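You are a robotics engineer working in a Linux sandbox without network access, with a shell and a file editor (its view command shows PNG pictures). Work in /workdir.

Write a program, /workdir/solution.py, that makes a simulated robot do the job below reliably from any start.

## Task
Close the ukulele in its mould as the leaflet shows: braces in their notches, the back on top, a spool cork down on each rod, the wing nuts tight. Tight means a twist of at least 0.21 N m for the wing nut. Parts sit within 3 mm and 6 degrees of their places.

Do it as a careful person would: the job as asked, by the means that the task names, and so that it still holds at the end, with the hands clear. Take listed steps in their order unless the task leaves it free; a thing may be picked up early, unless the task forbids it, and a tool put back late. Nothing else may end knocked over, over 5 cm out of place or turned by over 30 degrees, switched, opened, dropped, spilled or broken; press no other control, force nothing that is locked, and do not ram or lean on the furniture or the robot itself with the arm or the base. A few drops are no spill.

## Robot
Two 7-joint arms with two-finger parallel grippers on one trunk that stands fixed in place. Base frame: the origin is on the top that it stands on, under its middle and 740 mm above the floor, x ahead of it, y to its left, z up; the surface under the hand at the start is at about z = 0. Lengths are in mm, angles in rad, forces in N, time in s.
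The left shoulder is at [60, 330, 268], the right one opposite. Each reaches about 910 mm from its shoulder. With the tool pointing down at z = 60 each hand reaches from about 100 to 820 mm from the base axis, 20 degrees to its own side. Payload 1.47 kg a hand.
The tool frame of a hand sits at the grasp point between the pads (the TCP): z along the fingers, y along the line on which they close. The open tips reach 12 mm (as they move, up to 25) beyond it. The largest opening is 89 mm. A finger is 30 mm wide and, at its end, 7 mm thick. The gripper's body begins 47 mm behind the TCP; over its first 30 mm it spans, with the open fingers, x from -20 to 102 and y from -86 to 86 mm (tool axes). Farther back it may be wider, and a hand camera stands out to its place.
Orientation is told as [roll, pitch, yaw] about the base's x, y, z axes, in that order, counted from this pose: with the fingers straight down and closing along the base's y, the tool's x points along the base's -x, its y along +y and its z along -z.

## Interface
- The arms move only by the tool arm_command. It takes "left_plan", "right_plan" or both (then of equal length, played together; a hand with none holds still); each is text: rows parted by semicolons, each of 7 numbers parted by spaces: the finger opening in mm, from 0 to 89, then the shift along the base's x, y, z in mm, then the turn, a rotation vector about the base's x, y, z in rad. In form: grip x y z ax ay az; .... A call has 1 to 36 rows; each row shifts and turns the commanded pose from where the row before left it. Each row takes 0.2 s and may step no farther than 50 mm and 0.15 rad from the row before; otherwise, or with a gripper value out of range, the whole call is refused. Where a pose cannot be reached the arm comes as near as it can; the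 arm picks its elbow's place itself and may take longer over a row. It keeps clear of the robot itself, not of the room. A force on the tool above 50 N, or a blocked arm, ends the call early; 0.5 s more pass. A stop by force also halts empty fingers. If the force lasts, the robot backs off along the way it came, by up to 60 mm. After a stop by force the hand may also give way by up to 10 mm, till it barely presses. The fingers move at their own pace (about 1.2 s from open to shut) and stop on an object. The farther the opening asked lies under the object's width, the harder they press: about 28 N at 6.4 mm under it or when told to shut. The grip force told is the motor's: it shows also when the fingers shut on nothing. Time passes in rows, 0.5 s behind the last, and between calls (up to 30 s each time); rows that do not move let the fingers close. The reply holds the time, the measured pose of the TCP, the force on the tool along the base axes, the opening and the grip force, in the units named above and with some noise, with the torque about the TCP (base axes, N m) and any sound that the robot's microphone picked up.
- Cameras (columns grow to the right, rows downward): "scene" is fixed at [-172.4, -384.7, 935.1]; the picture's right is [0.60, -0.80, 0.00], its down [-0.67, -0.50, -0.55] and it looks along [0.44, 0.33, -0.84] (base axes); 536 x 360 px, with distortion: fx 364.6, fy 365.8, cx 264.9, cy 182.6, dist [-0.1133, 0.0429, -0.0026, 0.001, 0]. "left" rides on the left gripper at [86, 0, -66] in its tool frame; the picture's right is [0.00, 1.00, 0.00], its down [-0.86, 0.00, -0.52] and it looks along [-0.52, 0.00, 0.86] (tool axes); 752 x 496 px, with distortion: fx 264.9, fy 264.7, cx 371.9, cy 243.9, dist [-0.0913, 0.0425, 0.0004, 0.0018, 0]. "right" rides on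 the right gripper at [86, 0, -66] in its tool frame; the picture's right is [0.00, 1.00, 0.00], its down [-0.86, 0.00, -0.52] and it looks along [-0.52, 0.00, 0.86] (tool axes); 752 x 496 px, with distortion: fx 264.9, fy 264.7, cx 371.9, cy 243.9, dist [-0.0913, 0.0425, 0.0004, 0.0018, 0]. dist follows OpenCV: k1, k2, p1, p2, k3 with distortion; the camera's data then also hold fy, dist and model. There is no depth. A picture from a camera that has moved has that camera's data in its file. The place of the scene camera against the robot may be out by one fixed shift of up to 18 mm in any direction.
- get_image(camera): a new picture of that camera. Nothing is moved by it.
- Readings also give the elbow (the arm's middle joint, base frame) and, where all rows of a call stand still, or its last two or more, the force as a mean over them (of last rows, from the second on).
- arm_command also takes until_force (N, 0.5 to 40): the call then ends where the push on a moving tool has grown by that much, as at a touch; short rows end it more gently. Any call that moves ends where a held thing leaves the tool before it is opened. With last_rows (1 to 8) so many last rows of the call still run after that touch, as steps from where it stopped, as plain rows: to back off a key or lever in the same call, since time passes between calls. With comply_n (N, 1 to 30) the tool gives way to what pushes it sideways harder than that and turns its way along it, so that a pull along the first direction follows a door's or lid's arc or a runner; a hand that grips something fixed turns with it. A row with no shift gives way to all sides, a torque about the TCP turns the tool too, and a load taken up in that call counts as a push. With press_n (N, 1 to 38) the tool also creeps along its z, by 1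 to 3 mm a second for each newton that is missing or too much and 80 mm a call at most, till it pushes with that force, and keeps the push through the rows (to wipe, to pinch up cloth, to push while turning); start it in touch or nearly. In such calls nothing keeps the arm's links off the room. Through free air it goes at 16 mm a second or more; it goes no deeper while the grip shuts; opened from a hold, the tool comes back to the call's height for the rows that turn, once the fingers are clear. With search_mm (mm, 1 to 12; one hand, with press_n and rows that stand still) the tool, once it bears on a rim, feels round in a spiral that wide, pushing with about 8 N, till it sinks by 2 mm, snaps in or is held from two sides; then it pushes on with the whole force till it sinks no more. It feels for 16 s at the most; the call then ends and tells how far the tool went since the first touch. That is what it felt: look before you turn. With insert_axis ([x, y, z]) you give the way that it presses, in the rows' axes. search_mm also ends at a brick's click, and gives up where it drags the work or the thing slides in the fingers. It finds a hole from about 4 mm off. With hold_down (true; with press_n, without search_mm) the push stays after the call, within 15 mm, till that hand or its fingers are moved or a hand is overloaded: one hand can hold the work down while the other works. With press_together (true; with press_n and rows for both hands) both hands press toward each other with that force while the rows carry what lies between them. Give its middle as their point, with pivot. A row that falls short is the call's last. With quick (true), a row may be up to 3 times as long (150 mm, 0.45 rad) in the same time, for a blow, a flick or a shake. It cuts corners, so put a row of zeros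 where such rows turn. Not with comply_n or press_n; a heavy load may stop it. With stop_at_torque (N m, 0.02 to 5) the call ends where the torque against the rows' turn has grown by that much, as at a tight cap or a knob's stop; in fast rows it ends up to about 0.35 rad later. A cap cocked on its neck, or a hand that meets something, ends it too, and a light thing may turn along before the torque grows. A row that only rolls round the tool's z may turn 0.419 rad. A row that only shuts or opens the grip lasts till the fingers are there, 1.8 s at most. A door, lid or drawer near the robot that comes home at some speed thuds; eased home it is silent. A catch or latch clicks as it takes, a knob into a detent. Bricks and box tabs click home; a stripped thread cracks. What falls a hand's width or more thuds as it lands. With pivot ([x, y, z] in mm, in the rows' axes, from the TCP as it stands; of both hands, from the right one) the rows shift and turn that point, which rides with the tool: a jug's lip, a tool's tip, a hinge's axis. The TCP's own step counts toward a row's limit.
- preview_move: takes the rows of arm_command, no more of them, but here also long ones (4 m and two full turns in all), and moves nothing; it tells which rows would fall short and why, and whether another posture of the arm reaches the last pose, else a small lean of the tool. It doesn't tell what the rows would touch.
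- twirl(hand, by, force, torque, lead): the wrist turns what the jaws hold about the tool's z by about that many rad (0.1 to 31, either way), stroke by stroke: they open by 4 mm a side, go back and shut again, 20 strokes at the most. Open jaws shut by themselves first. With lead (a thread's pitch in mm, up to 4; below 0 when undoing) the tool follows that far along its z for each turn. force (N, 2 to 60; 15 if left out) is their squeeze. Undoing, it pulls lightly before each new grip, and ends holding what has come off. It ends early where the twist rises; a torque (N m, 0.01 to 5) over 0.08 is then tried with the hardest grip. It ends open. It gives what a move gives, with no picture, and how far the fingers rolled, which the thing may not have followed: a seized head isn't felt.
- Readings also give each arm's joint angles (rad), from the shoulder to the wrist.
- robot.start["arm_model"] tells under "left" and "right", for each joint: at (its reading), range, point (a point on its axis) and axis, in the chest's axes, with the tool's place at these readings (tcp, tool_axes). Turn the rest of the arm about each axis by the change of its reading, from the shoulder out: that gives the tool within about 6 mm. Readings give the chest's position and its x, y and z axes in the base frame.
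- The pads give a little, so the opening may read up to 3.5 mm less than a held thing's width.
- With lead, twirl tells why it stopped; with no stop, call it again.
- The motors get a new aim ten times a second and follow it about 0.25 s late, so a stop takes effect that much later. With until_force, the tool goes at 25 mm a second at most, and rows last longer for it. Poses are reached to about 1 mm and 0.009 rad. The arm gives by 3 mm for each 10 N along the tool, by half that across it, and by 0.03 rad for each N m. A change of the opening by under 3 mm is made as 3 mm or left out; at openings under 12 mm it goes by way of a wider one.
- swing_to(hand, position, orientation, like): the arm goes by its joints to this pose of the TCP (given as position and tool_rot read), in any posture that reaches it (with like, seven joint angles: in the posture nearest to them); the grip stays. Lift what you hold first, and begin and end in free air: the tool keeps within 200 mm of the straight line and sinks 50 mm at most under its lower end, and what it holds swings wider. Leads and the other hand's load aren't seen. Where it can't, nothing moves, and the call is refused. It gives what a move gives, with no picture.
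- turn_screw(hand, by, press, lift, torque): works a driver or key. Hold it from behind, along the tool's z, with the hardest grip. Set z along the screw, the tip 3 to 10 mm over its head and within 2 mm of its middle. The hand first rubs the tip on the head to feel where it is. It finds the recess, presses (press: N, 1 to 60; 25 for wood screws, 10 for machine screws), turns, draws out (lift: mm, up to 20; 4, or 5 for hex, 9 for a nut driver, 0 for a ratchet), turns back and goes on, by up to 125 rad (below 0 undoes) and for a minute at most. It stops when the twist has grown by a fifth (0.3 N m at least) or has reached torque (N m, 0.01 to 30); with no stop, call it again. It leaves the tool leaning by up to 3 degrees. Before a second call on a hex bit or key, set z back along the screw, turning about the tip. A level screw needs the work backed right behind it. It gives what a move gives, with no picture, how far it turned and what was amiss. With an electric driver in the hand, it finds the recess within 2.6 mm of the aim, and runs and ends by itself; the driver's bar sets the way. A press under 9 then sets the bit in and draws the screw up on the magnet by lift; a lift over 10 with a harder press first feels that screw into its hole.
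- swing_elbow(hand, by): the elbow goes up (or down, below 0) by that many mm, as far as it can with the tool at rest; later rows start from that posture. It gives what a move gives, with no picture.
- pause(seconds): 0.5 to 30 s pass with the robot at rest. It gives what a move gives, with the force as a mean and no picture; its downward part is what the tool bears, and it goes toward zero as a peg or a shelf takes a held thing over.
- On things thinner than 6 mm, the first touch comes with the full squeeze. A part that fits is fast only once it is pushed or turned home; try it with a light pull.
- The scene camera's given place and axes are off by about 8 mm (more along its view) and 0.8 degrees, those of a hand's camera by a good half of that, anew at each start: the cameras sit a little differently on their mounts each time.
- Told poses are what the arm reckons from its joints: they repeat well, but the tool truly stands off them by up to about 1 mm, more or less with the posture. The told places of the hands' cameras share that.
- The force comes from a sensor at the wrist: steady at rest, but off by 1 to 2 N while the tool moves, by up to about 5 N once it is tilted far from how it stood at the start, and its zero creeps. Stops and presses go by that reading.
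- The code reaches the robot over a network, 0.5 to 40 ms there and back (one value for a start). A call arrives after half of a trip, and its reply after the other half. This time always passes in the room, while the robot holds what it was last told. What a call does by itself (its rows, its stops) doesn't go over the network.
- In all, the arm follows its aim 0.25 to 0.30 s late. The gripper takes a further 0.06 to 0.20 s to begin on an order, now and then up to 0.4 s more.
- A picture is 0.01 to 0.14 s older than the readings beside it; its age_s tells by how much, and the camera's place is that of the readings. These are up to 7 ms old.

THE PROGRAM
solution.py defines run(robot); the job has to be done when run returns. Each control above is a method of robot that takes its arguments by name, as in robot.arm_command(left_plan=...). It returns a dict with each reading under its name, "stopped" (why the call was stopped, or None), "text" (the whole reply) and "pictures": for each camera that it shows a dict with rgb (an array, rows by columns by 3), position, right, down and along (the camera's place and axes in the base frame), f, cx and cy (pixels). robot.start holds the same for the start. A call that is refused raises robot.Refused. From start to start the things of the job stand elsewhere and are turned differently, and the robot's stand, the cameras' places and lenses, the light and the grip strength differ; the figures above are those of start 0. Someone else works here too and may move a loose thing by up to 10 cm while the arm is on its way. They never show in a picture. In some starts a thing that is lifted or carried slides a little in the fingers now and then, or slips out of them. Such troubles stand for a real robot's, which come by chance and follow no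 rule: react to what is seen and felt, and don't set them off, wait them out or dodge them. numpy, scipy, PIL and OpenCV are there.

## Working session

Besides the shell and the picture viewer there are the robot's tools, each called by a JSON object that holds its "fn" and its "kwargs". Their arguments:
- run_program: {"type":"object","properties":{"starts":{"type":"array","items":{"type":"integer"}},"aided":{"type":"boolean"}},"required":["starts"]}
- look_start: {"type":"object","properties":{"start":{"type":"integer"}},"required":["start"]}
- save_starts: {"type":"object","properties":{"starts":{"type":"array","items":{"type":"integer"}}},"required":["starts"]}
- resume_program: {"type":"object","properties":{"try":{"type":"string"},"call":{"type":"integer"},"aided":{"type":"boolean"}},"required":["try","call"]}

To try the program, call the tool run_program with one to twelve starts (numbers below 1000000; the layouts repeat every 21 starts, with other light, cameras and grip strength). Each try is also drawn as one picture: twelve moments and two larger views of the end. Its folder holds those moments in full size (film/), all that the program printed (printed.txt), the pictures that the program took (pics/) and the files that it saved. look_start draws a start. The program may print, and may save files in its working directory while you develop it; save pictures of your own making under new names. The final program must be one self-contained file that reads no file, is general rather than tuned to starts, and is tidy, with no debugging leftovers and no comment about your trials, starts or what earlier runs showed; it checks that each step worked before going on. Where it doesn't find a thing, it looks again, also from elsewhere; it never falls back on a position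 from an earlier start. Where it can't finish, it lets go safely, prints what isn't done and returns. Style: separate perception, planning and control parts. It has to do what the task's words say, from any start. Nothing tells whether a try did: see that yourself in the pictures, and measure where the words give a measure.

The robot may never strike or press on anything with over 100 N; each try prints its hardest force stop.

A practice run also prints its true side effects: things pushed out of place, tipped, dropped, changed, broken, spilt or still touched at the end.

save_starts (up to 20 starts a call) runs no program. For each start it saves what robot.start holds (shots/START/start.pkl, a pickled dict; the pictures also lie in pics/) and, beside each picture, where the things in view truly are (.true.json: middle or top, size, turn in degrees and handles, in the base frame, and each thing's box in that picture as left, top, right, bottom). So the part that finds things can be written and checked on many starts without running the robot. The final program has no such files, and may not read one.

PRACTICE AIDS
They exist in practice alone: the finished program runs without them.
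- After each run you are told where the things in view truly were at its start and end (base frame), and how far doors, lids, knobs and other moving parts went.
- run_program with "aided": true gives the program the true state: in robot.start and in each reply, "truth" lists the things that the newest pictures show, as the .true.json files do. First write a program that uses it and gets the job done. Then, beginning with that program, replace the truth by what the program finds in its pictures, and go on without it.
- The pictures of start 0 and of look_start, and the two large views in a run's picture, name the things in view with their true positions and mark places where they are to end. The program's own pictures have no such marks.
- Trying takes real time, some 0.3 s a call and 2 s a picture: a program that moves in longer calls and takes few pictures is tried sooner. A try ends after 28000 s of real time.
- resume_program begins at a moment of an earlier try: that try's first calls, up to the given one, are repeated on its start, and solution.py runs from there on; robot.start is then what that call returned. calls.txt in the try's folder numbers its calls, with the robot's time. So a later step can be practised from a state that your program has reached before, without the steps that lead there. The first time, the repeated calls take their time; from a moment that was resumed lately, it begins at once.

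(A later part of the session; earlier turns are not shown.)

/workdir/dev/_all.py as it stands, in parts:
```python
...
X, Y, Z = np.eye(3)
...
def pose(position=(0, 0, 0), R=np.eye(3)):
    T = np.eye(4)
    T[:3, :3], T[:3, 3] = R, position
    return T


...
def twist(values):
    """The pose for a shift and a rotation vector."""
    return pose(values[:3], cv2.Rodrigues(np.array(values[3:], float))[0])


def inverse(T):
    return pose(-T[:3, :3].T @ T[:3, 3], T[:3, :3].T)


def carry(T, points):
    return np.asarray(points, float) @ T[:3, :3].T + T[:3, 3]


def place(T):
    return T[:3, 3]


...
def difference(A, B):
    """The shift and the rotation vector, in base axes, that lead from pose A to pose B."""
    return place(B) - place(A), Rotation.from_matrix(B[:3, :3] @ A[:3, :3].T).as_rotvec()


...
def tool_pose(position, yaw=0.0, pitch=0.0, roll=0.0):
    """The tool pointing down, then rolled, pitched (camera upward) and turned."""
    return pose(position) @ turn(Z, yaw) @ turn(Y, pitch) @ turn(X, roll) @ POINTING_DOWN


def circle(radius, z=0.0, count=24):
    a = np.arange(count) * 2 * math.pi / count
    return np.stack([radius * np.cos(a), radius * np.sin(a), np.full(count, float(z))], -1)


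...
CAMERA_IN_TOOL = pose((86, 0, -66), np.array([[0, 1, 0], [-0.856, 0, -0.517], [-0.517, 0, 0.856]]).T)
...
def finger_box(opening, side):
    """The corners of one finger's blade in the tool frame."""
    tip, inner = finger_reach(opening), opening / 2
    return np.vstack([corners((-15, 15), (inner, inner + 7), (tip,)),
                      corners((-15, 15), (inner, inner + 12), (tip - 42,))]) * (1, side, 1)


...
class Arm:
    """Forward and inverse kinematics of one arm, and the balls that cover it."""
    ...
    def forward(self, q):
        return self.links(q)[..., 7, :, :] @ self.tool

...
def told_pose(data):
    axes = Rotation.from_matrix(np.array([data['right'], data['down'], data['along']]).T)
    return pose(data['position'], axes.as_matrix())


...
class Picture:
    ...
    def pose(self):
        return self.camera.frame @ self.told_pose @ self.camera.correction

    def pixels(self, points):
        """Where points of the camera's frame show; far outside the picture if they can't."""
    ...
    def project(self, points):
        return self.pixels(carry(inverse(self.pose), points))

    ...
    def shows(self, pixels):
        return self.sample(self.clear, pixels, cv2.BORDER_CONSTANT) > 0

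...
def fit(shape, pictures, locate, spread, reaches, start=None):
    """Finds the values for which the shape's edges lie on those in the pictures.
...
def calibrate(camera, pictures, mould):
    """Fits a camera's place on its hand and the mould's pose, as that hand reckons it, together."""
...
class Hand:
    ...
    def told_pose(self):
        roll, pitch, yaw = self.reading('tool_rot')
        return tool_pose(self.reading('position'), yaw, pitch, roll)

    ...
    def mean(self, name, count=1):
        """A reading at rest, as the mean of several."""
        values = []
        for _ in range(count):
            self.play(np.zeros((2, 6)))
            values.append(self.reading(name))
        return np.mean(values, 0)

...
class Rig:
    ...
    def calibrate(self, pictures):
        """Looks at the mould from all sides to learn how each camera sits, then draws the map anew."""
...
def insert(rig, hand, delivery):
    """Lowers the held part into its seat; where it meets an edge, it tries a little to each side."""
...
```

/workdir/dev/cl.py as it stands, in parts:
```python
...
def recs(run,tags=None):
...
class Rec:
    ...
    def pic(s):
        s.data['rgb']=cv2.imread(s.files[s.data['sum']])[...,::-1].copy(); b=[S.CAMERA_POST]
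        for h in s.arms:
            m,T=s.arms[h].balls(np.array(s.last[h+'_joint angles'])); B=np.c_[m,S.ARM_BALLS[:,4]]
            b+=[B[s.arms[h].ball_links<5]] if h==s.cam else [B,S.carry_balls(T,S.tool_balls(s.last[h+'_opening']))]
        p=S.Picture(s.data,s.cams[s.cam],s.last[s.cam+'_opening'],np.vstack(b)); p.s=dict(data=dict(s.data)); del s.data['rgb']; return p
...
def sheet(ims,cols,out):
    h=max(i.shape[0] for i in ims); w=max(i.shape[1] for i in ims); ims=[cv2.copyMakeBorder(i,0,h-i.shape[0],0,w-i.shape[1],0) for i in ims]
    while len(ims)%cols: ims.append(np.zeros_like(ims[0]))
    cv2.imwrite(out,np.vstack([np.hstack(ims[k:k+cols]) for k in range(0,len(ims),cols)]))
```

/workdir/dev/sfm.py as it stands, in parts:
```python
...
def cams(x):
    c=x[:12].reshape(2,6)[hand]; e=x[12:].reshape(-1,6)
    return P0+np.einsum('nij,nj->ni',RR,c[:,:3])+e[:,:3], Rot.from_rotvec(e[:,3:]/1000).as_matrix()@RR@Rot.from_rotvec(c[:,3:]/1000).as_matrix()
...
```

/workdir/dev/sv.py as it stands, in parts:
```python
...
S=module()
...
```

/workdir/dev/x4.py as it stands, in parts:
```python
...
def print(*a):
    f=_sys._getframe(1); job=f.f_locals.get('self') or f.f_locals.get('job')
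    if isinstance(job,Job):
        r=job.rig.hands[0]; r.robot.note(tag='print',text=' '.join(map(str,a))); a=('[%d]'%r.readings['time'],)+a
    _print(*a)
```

```bash
cd /workdir && export OMP_NUM_THREADS=1 OPENBLAS_NUM_THREADS=1 && cat > /tmp/v.py <<'E'
import sys; sys.path.insert(0,'dev')
from cl import *
for r in recs('015_start42')[24:50]:
    c=r.cams[r.cam]; T=c.frame@S.told_pose(r.data)@S.inverse(c.mount); d,a=S.difference(r.pose,T)
    arm=r.arms[r.cam]; st=r.snap['start']; ch=S.pose(st['chest position'],np.array(st['chest axes']).T); arm=S.Arm(st['arm_model'][r.cam],ch,r.cam=='left')
    fk=c.frame@arm.forward(np.array(r.last[r.cam+'_joint angles']))
    print('%.1f %s %-8s'%(r.t,r.cam[0],r.tag[:8]),S.place(r.pose),'pic-read',d,a*1000,'fk-read',S.difference(r.pose,fk)[0])
E
python3 /tmp/v.py
```

```text
Traceback (most recent call last):
  File "/tmp/v.py", line 5, in <module>
    arm=r.arms[r.cam]; st=r.snap['start']; ch=S.pose(st['chest position'],np.array(st['chest axes']).T); arm=S.Arm(st['arm_model'][r.cam],ch,r.cam=='left')
                          ~~~~~~^^^^^^^^^
TypeError: 'NoneType' object is not subscriptable
```

```bash
cd /workdir && export OMP_NUM_THREADS=1 OPENBLAS_NUM_THREADS=1 && sed -i 's/\[24:50\]/[27:55]/' /tmp/v.py && python3 /tmp/v.py
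```

```text
139.2 r pick     [ 77.88 181.76  70.  ] pic-read [-0.33  0.01 -0.12] [ 1.38  2.06 -0.29] fk-read [ 0.51 -0.21 -0.53]
144.5 r pick     [ 77.98 178.96 116.9 ] pic-read [-0.17  0.38 -0.1 ] [ 1.49  1.01 -1.55] fk-read [ 0.47  0.08 -0.63]
151.2 r come_ove [307.38 112.06 142.3 ] pic-read [-0.3  -0.4  -0.03] [ 0.05 -0.53 -0.53] fk-read [ 0.35  0.03 -0.24]
152.3 r come_ove [307.08 111.96 103.2 ] pic-read [-0.81 -0.24 -0.03] [-0.15  1.17 -0.48] fk-read [-0.13  0.5   0.25]
157.7 r insert   [305.98 111.26 174.7 ] pic-read [-0.77 -0.03  0.01] [ 0.09  1.97 -1.27] fk-read [ 0.47 -0.09 -0.22]
159.6 r pick     [100.98  88.46 122.1 ] pic-read [-0.56 -0.09 -0.13] [-0.73  0.49 -0.65] fk-read [-0.32  1.02  0.19]
160.6 r pick     [101.08  87.96  74.5 ] pic-read [-0.57 -0.56  0.11] [-0.52  1.22 -0.39] fk-read [-0.01  0.27 -0.12]
165.9 r pick     [100.38  86.76 121.4 ] pic-read [-0.8  -0.15  0.08] [-0.39  0.94 -1.03] fk-read [-0.7  -0.18 -0.17]
169.7 r come_ove [306.58  29.56 145.1 ] pic-read [-0.6   0.12  0.29] [ 0.14  1.66 -1.12] fk-read [ 0.77  0.38 -0.  ]
170.8 r come_ove [306.48  31.36 105.9 ] pic-read [-0.47 -0.49  0.04] [-0.08  1.41 -2.09] fk-read [ 0.04  0.45 -0.3 ]
176.4 r insert   [305.18  30.86 176.7 ] pic-read [-0.45 -0.33  0.14] [-0.28  1.28 -0.09] fk-read [-0.31  0.2  -0.39]
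199.6 l pick     [  64.8 -100.   120.2] pic-read [-0.74  0.44  0.25] [0.71 1.36 1.31] fk-read [ 0.34  0.56 -0.75]
200.6 l pick     [ 65.  -99.9  72.7] pic-read [-0.52  0.61  0.56] [ 1.3  -1.28  0.83] fk-read [ 0.47  0.32 -0.18]
205.9 l pick     [ 65.1 -99.8 121. ] pic-read [-0.73  0.37  0.33] [ 0.94 -0.69  1.16] fk-read [ 1.01  0.28 -0.76]
210.6 l come_ove [305.9 165.6 146.8] pic-read [-1.15  0.4   0.48] [0.46 1.61 1.23] fk-read [-0.18  0.   -0.24]
211.7 l come_ove [305.2 164.8 106.6] pic-read [-1.12  0.31  0.62] [0.99 2.09 0.66] fk-read [-0.45  0.26 -0.5 ]
238.2 l insert   [304.3 165.  178.8] pic-read [-0.96  0.63  0.53] [1.35 3.22 0.34] fk-read [-0.18 -0.03  0.  ]
241.0 l pick     [315.7 328.1 121.9] pic-read [-1.5   0.72  0.51] [2.12 1.15 0.56] fk-read [ 0.12  0.37 -0.18]
242.1 l pick     [315.7 328.7  75.6] pic-read [-1.41  0.45  0.28] [1.17 1.15 0.26] fk-read [-0.17  0.31 -0.47]
247.3 l pick     [316.6 327.7 123.6] pic-read [-1.72  0.6   0.16] [1.24 3.8  0.75] fk-read [0.35 0.57 0.19]
251.6 l come_ove [307.1  82.8 175.2] pic-read [-1.22 -0.03  0.55] [-1.15  1.96  0.68] fk-read [-0.61  0.57 -0.61]
252.7 l come_ove [306.4  81.8 135.7] pic-read [-1.12 -0.23  0.42] [-1.6   1.12 -0.15] fk-read [-0.28  0.28 -0.33]
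259.2 l insert   [306.8  82.4 193.5] pic-read [-1.11 -0.12  0.26] [-1.87  1.75  0.75] fk-read [-0.14  0.27  0.24]
264.1 l pick     [ 391.2 -136.1  117.6] pic-read [-1.22  0.95  0.48] [1.03 0.91 1.48] fk-read [ 0.43  0.21 -0.48]
265.2 l pick     [ 391.7 -136.6   71.4] pic-read [-1.26  0.96  0.37] [1.37 0.95 1.17] fk-read [-0.26 -0.19 -0.14]
270.4 l pick     [ 391.6 -135.6  117.7] pic-read [-1.    1.16  0.35] [0.38 0.18 1.16] fk-read [-0.17 -0.39  0.8 ]
273.2 l come_ove [378.1 168.1 169.4] pic-read [-1.58 -0.05  0.29] [0.31 1.74 0.1 ] fk-read [0.3  0.17 0.48]
274.2 l come_ove [377.7 169.1 129.8] pic-read [-1.32  0.45  0.45] [1.37 1.88 1.58] fk-read [ 0.26  1.13 -0.04]
```

```bash
cd /workdir && export OMP_NUM_THREADS=1 OPENBLAS_NUM_THREADS=1 && cat > /tmp/v.py <<'E'
import sys; sys.path.insert(0,'dev')
from cl import *
for run in ('015_start42','015_start24','015_start25'):
  R=recs(run)
  for h in ('right','left'):
    A=[];B=[];A2=[];rot=[]
    for r in R:
        if r.cam!=h: continue
        T=S.inverse(r.cams[h].frame)@r.pose; C=S.told_pose(r.data); A.append(np.c_[T[:3,:3],np.eye(3)]); B.append(S.place(C)-S.place(T)); rot.append(S.difference(T@r.cams[h].mount,C)[1])
        A2.append(np.c_[T[:3,:3],np.eye(3),np.kron(np.eye(3),(S.place(T)-(300,0,150))/300)])
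    out=[]
    for M in (np.vstack(A)[:,:3],np.vstack(A),np.vstack(A2)):
        x=np.linalg.lstsq(M,np.concatenate(B),rcond=None)[0]; out.append((x,(np.concatenate(B)-M@x).reshape(-1,3).std(0)))
    print(run,h,len(B),'mount',S.place(r.cams[h].mount),'rot',np.mean(rot,0)*1000,np.std(rot,0)*1000)
    for x,s in out: print('   ',x,s)
E
python3 /tmp/v.py
```

```text
015_start42 right 113 mount [ 86.7   -0.17 -67.3 ] rot [ 0.36  0.77 -0.85] [0.78 0.72 0.7 ]
    [ 86.61   0.02 -67.2 ] [0.39 0.21 0.19]
    [ 86.45  -0.05 -65.96  -0.34  -0.05   1.25] [0.35 0.2  0.18]
    [ 86.42  -0.04 -66.42  -0.32  -0.06   0.8   -0.04   0.12  -1.15  -0.04  -0.05   0.29   0.08   0.07   0.07] [0.25 0.19 0.18]
015_start42 left 48 mount [ 87.     0.27 -65.  ] rot [0.57 1.1  1.03] [1.23 1.16 0.51]
    [ 86.32   0.08 -65.15] [0.25 0.34 0.21]
    [ 86.48  -0.02 -66.22  -0.86   0.3   -1.06] [0.15 0.16 0.19]
    [ 86.48  -0.01 -66.26  -0.85   0.32  -1.09  -0.    -0.02  -0.02   0.02  -0.06   0.01   0.     0.02  -0.07] [0.15 0.15 0.19]
015_start24 right 128 mount [ 86.6  -0.2 -67.2] rot [ 0.96  1.11 -0.84] [0.95 1.05 0.58]
    [ 86.46  -0.01 -66.94] [0.29 0.15 0.15]
    [ 86.47   0.03 -65.91  -0.09  -0.19   1.03] [0.26 0.15 0.15]
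    [ 86.44  -0.01 -66.33  -0.06  -0.16   0.63  -0.03   0.02  -0.82  -0.07   0.01  -0.11   0.1    0.1   -0.01] [0.2  0.14 0.15]
015_start24 left 38 mount [ 87.    -0.43 -65.3 ] rot [1.39 0.91 1.54] [1.39 1.31 0.54]
    [ 86.3    0.06 -65.46] [0.23 0.23 0.14]
    [ 86.44  -0.02 -66.5   -0.45  -0.51  -1.06] [0.2  0.19 0.14]
    [ 86.48  -0.01 -66.53  -0.48  -0.49  -1.08  -0.02  -0.07   0.4   -0.06   0.04  -0.3    0.05  -0.02  -0.02] [0.18 0.18 0.14]
015_start25 right 46 mount [ 86.5    0.17 -67.1 ] rot [1.51 0.02 0.94] [1.04 1.21 0.78]
    [ 86.52   0.08 -67.23] [0.54 0.44 0.19]
    [ 86.48   0.01 -65.86  -0.49   0.21   1.39] [0.51 0.41 0.19]
    [ 86.35  -0.04 -66.27  -0.36   0.1    0.97  -0.03  -0.    -1.5   -0.05  -0.02   1.1    0.05   0.02   0.03] [0.29 0.24 0.19]
015_start25 left 122 mount [ 87.4   0.7 -65.1] rot [ 1.13 -0.35 -0.56] [1.05 1.21 0.67]
    [ 86.52   0.47 -65.13] [0.36 0.31 0.16]
    [ 86.44   0.03 -66.24  -0.79   0.45  -1.12] [0.17 0.16 0.16]
    [ 86.46   0.04 -66.2   -0.81   0.46  -1.08   0.1    0.01   0.07  -0.14   0.04  -0.05  -0.07   0.02  -0.11] [0.17 0.15 0.16]
```

```bash
cd /workdir && export OMP_NUM_THREADS=1 OPENBLAS_NUM_THREADS=1 && cat > /tmp/v.py <<'E'
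import sys; sys.path.insert(0,'dev')
from cl import *
NOM=S.pose((86.45,0,-66.2),S.Rotation.from_matrix(S.CAMERA_IN_TOOL[:3,:3]).as_matrix())
for run in sys.argv[1:]:
  R=recs(run,['view']); R2=recs(run,['insert','pick']); snap=R2[0].snap; M=snap['mould']
  tr=[x for r in R for x in r.truth or [] if 'mould' in x['name']][0]; print(run,'true',tr['centre'],'mould',S.place(M),{h:S.place(c.frame) for h,c in R[0].cams.items()})
  for h in ('right','left'):
    own=[r for r in R if r.cam==h and r.snap is None]; later=[r for r in R2 if r.cam==h and r.tag=='insert']
    P=[r.pic() for r in own+later]; c=P[0].camera; fr=c.frame; c.frame=np.eye(4); told=[p.told_pose for p in P]
    for mode in ('cam','tcp'):
        for p,r,t in zip(P,own+later,told):
            p.told_pose=t if mode=='cam' else S.tool_pose(r.last[h+'_position'],*r.last[h+'_tool_rot'][::-1])@NOM
        m=S.calibrate(c,P[:len(own)],M); E=[]
        for p in P:
            if p.shows(p.project(S.carry(m,S.BOARD))).mean()<.5: continue
            v=S.fit(S.MOULD,[p],lambda v,p:S.inverse(p.pose)@m@S.twist(v),(3,3,3,1e-5,1e-5,.01),(4,3,2,2)); E.append(v[:3])
        print('  ',h,mode,'mould',S.place(m),'cam',S.place(NOM@c.correction),len(E),'sd',np.std(E,0),'later',np.mean(E[-len(later):],0))
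    c.frame=fr
E
python3 /tmp/v.py 015_start42 015_start24 015_start25
```

```text
Traceback (most recent call last):
  File "/tmp/v.py", line 6, in <module>
    tr=[x for r in R for x in r.truth or [] if 'mould' in x['name']][0]; print(run,'true',tr['centre'],'mould',S.place(M),{h:S.place(c.frame) for h,c in R[0].cams.items()})
       ~~~~~~~~~~~~~~~~~~~~~~~~~~~~~~~~~~~~~~~~~~~~~~~~~~~~~~~~~~~~~^^^
IndexError: list index out of range
```

```bash
cd /workdir && export OMP_NUM_THREADS=1 OPENBLAS_NUM_THREADS=1 && sed -i "s/tr=\[x for r in R for x in r.truth or \[\] if 'mould' in x\['name'\]\]\[0\]; print(run,'true',tr\['centre'\],/print(run,/" /tmp/v.py && python3 /tmp/v.py 015_start42 015_start24 015_start25
```

```text
015_start42 mould [306.48  90.41   0.  ] {'right': array([-1.02,  0.26,  0.  ]), 'left': array([0., 0., 0.])}
   right cam mould [307.5   90.14   0.  ] cam [ 80.28   1.   -64.42] 16 sd [0.73 1.38 0.93] later [-1.17  0.13  0.19]
   right tcp mould [307.7   90.05   0.  ] cam [ 80.85   1.06 -65.04] 16 sd [0.65 1.24 1.15] later [-0.84  0.25 -0.9 ]
   left cam mould [306.48  90.41   0.  ] cam [ 83.16   0.61 -65.57] 16 sd [0.39 0.96 0.91] later [ 0.39 -0.79  0.05]
   left tcp mould [307.76  90.     0.  ] cam [ 82.99   0.85 -64.44] 16 sd [0.31 0.86 0.8 ] later [ 0.13 -0.49  0.92]
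015_start24 mould [357.09  40.19   0.  ] {'right': array([-0.76, -0.07,  0.  ]), 'left': array([0., 0., 0.])}
   right cam mould [357.84  40.26   0.  ] cam [ 88.62  -0.31 -65.97] 19 sd [0.53 1.2  1.19] later [-0.94 -0.07 -0.68]
   right tcp mould [357.87  40.05   0.  ] cam [ 88.77  -0.64 -66.55] 19 sd [0.56 1.26 1.09] later [-0.76 -0.01 -1.05]
   left cam mould [357.09  40.19   0.  ] cam [ 82.77  -5.9  -55.74] 13 sd [0.55 0.49 1.26] later [ 0.22  0.07 -0.33]
   left tcp mould [357.67  40.48   0.  ] cam [ 82.17  -5.78 -55.13] 13 sd [0.57 0.46 1.07] later [ 0.19 -0.02  0.18]
015_start25 mould [356.71 141.1    0.  ] {'right': array([-1.08,  0.84,  0.  ]), 'left': array([0., 0., 0.])}
   right cam mould [357.79 140.26   0.  ] cam [ 86.33   2.56 -62.55] 17 sd [0.75 1.35 1.06] later [-0.8   0.82 -0.12]
   right tcp mould [357.92 139.85   0.  ] cam [ 86.26   2.1  -63.75] 17 sd [0.71 1.47 1.16] later [-0.73  0.66 -1.23]
   left cam mould [356.71 141.1    0.  ] cam [ 94.15   3.71 -65.59] 16 sd [0.41 0.59 1.08] later [-0.16  0.14 -0.02]
   left tcp mould [357.61 140.21   0.  ] cam [ 93.88   3.5  -64.55] 16 sd [0.49 0.68 1.05] later [-0.25 -0.05  1.  ]
```

```bash
cd /workdir && export OMP_NUM_THREADS=1 OPENBLAS_NUM_THREADS=1 && cat > /tmp/v.py <<'E'
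import sys; sys.path.insert(0,'dev')
from cl import *
for run in ('015_start42','015_start24','015_start25'):
  R=recs(run)
  for h in ('right','left'):
    A=[];B=[];Z=[]
    for r in R:
        if r.cam!=h: continue
        T=S.inverse(r.cams[h].frame)@r.pose; C=S.told_pose(r.data); q=np.array(r.last[h+'_joint angles']); arm=r.arms[h]
        F=lambda q:S.carry(arm.forward(q),(86.45,0,-66.2))
        J=np.array([(F(q+1e-4*e)-F(q))/1e-4/1000 for e in np.eye(7)]).T
        A.append(np.c_[J[:,:6],np.eye(3)]); B.append(S.place(C)-S.carry(T,(86.45,0,-66.2))); Z.append((r.tag,*S.place(T),*B[-1]))
    print(run,h)
    for M in (np.vstack(A)[:,:6],np.vstack(A)):
        x=np.linalg.lstsq(M,np.concatenate(B),rcond=1e-3)[0]; print('   ',x,(np.concatenate(B)-M@x).reshape(-1,3).std(0))
    print('   view',np.mean([z[4:] for z in Z if z[0]=='view'],0),'other',np.mean([z[4:] for z in Z if z[0]!='view'],0))
E
python3 /tmp/v.py
```

```text
015_start42 right
    [ 0.24 -2.71 -0.14 -0.05  0.9   2.22] [0.29 0.28 0.22]
    [-1.53 -1.22  1.43 -0.68  0.01  1.29 -0.41 -0.08  0.36] [0.3  0.23 0.19]
   view [-1.2   0.2   1.04] other [-0.22 -0.1   1.01]
015_start42 left
    [ 1.04 -0.11 -0.15  2.71 -1.28 -0.63] [0.35 0.36 0.25]
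    [-0.03 -0.04 -0.    0.08 -0.3   0.03 -0.86  0.26 -1.03] [0.15 0.16 0.19]
   view [-0.92  0.26 -1.08] other [-0.82  0.31 -1.03]
015_start24 right
    [ 0.68 -1.68 -1.   -0.54  0.32  2.29] [0.22 0.17 0.19]
    [ 0.21 -0.7  -0.4  -0.93  0.16  1.57 -0.17 -0.18  0.22] [0.22 0.15 0.15]
   view [-0.69 -0.27  0.74] other [-0.   -0.17  0.75]
015_start24 left
    [ 0.17  0.82  0.99  1.16  0.75 -1.83] [0.36 0.24 0.16]
    [-0.36  0.16  0.43  0.94  0.08 -1.1  -0.39 -0.56 -0.4 ] [0.19 0.18 0.14]
   view [-0.34 -0.63 -0.77] other [-0.5  -0.46 -0.75]
015_start25 right
    [ 2.97 -2.05 -2.61 -0.49  1.94  2.12] [0.41 0.47 0.28]
    [ 2.67 -1.01 -3.24 -0.04  1.    1.33 -0.45  0.41  0.65] [0.43 0.4  0.22]
   view [-1.27  0.8   1.04] other [-0.19 -0.03  1.05]
015_start25 left
    [-5.12  0.19  5.27  2.7  -1.7  -1.36] [0.38 0.35 0.22]
    [ 0.26 -0.05 -0.05  0.14 -0.31 -0.39 -0.79  0.51 -1.05] [0.18 0.16 0.16]
   view [-0.75  0.43 -1.07] other [-0.8   0.48 -1.08]
```

```bash
cd /workdir; export OMP_NUM_THREADS=1 OPENBLAS_NUM_THREADS=1 && cat > /tmp/v.py <<'E'
import sys; sys.path.insert(0,'dev')
from cl import *
ims=[]
for run,h in (('015_start42','left'),('015_start25','right')):
    R=[r for r in recs(run,['view']) if r.cam==h][:18]; P=[r.pic() for r in R]; p=P[0]
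    im=np.percentile([q.rgb for q in P],70,axis=0)[...,::-1]; sc=6; im=cv2.resize(np.clip(255*(im/160)**.6,0,255).astype(np.uint8),None,fx=sc,fy=sc,interpolation=cv2.INTER_CUBIC)
    for s in (1,-1):
        for a in p.pixels(S.carry(S.inverse(p.camera.mount@p.camera.correction),S.finger_box(p.opening,s))): cv2.circle(im,tuple(np.rint((a+.5)*sc-.5).astype(int).tolist()),2,(0,255,255),-1)
    ims+=[im[275*sc:400*sc,160*sc:290*sc],im[275*sc:400*sc,455*sc:585*sc]]; print(p.opening)
sheet(ims,2,'v/a.png')
E
python3 /tmp/v.py
```

```text
88.8
88.8
```

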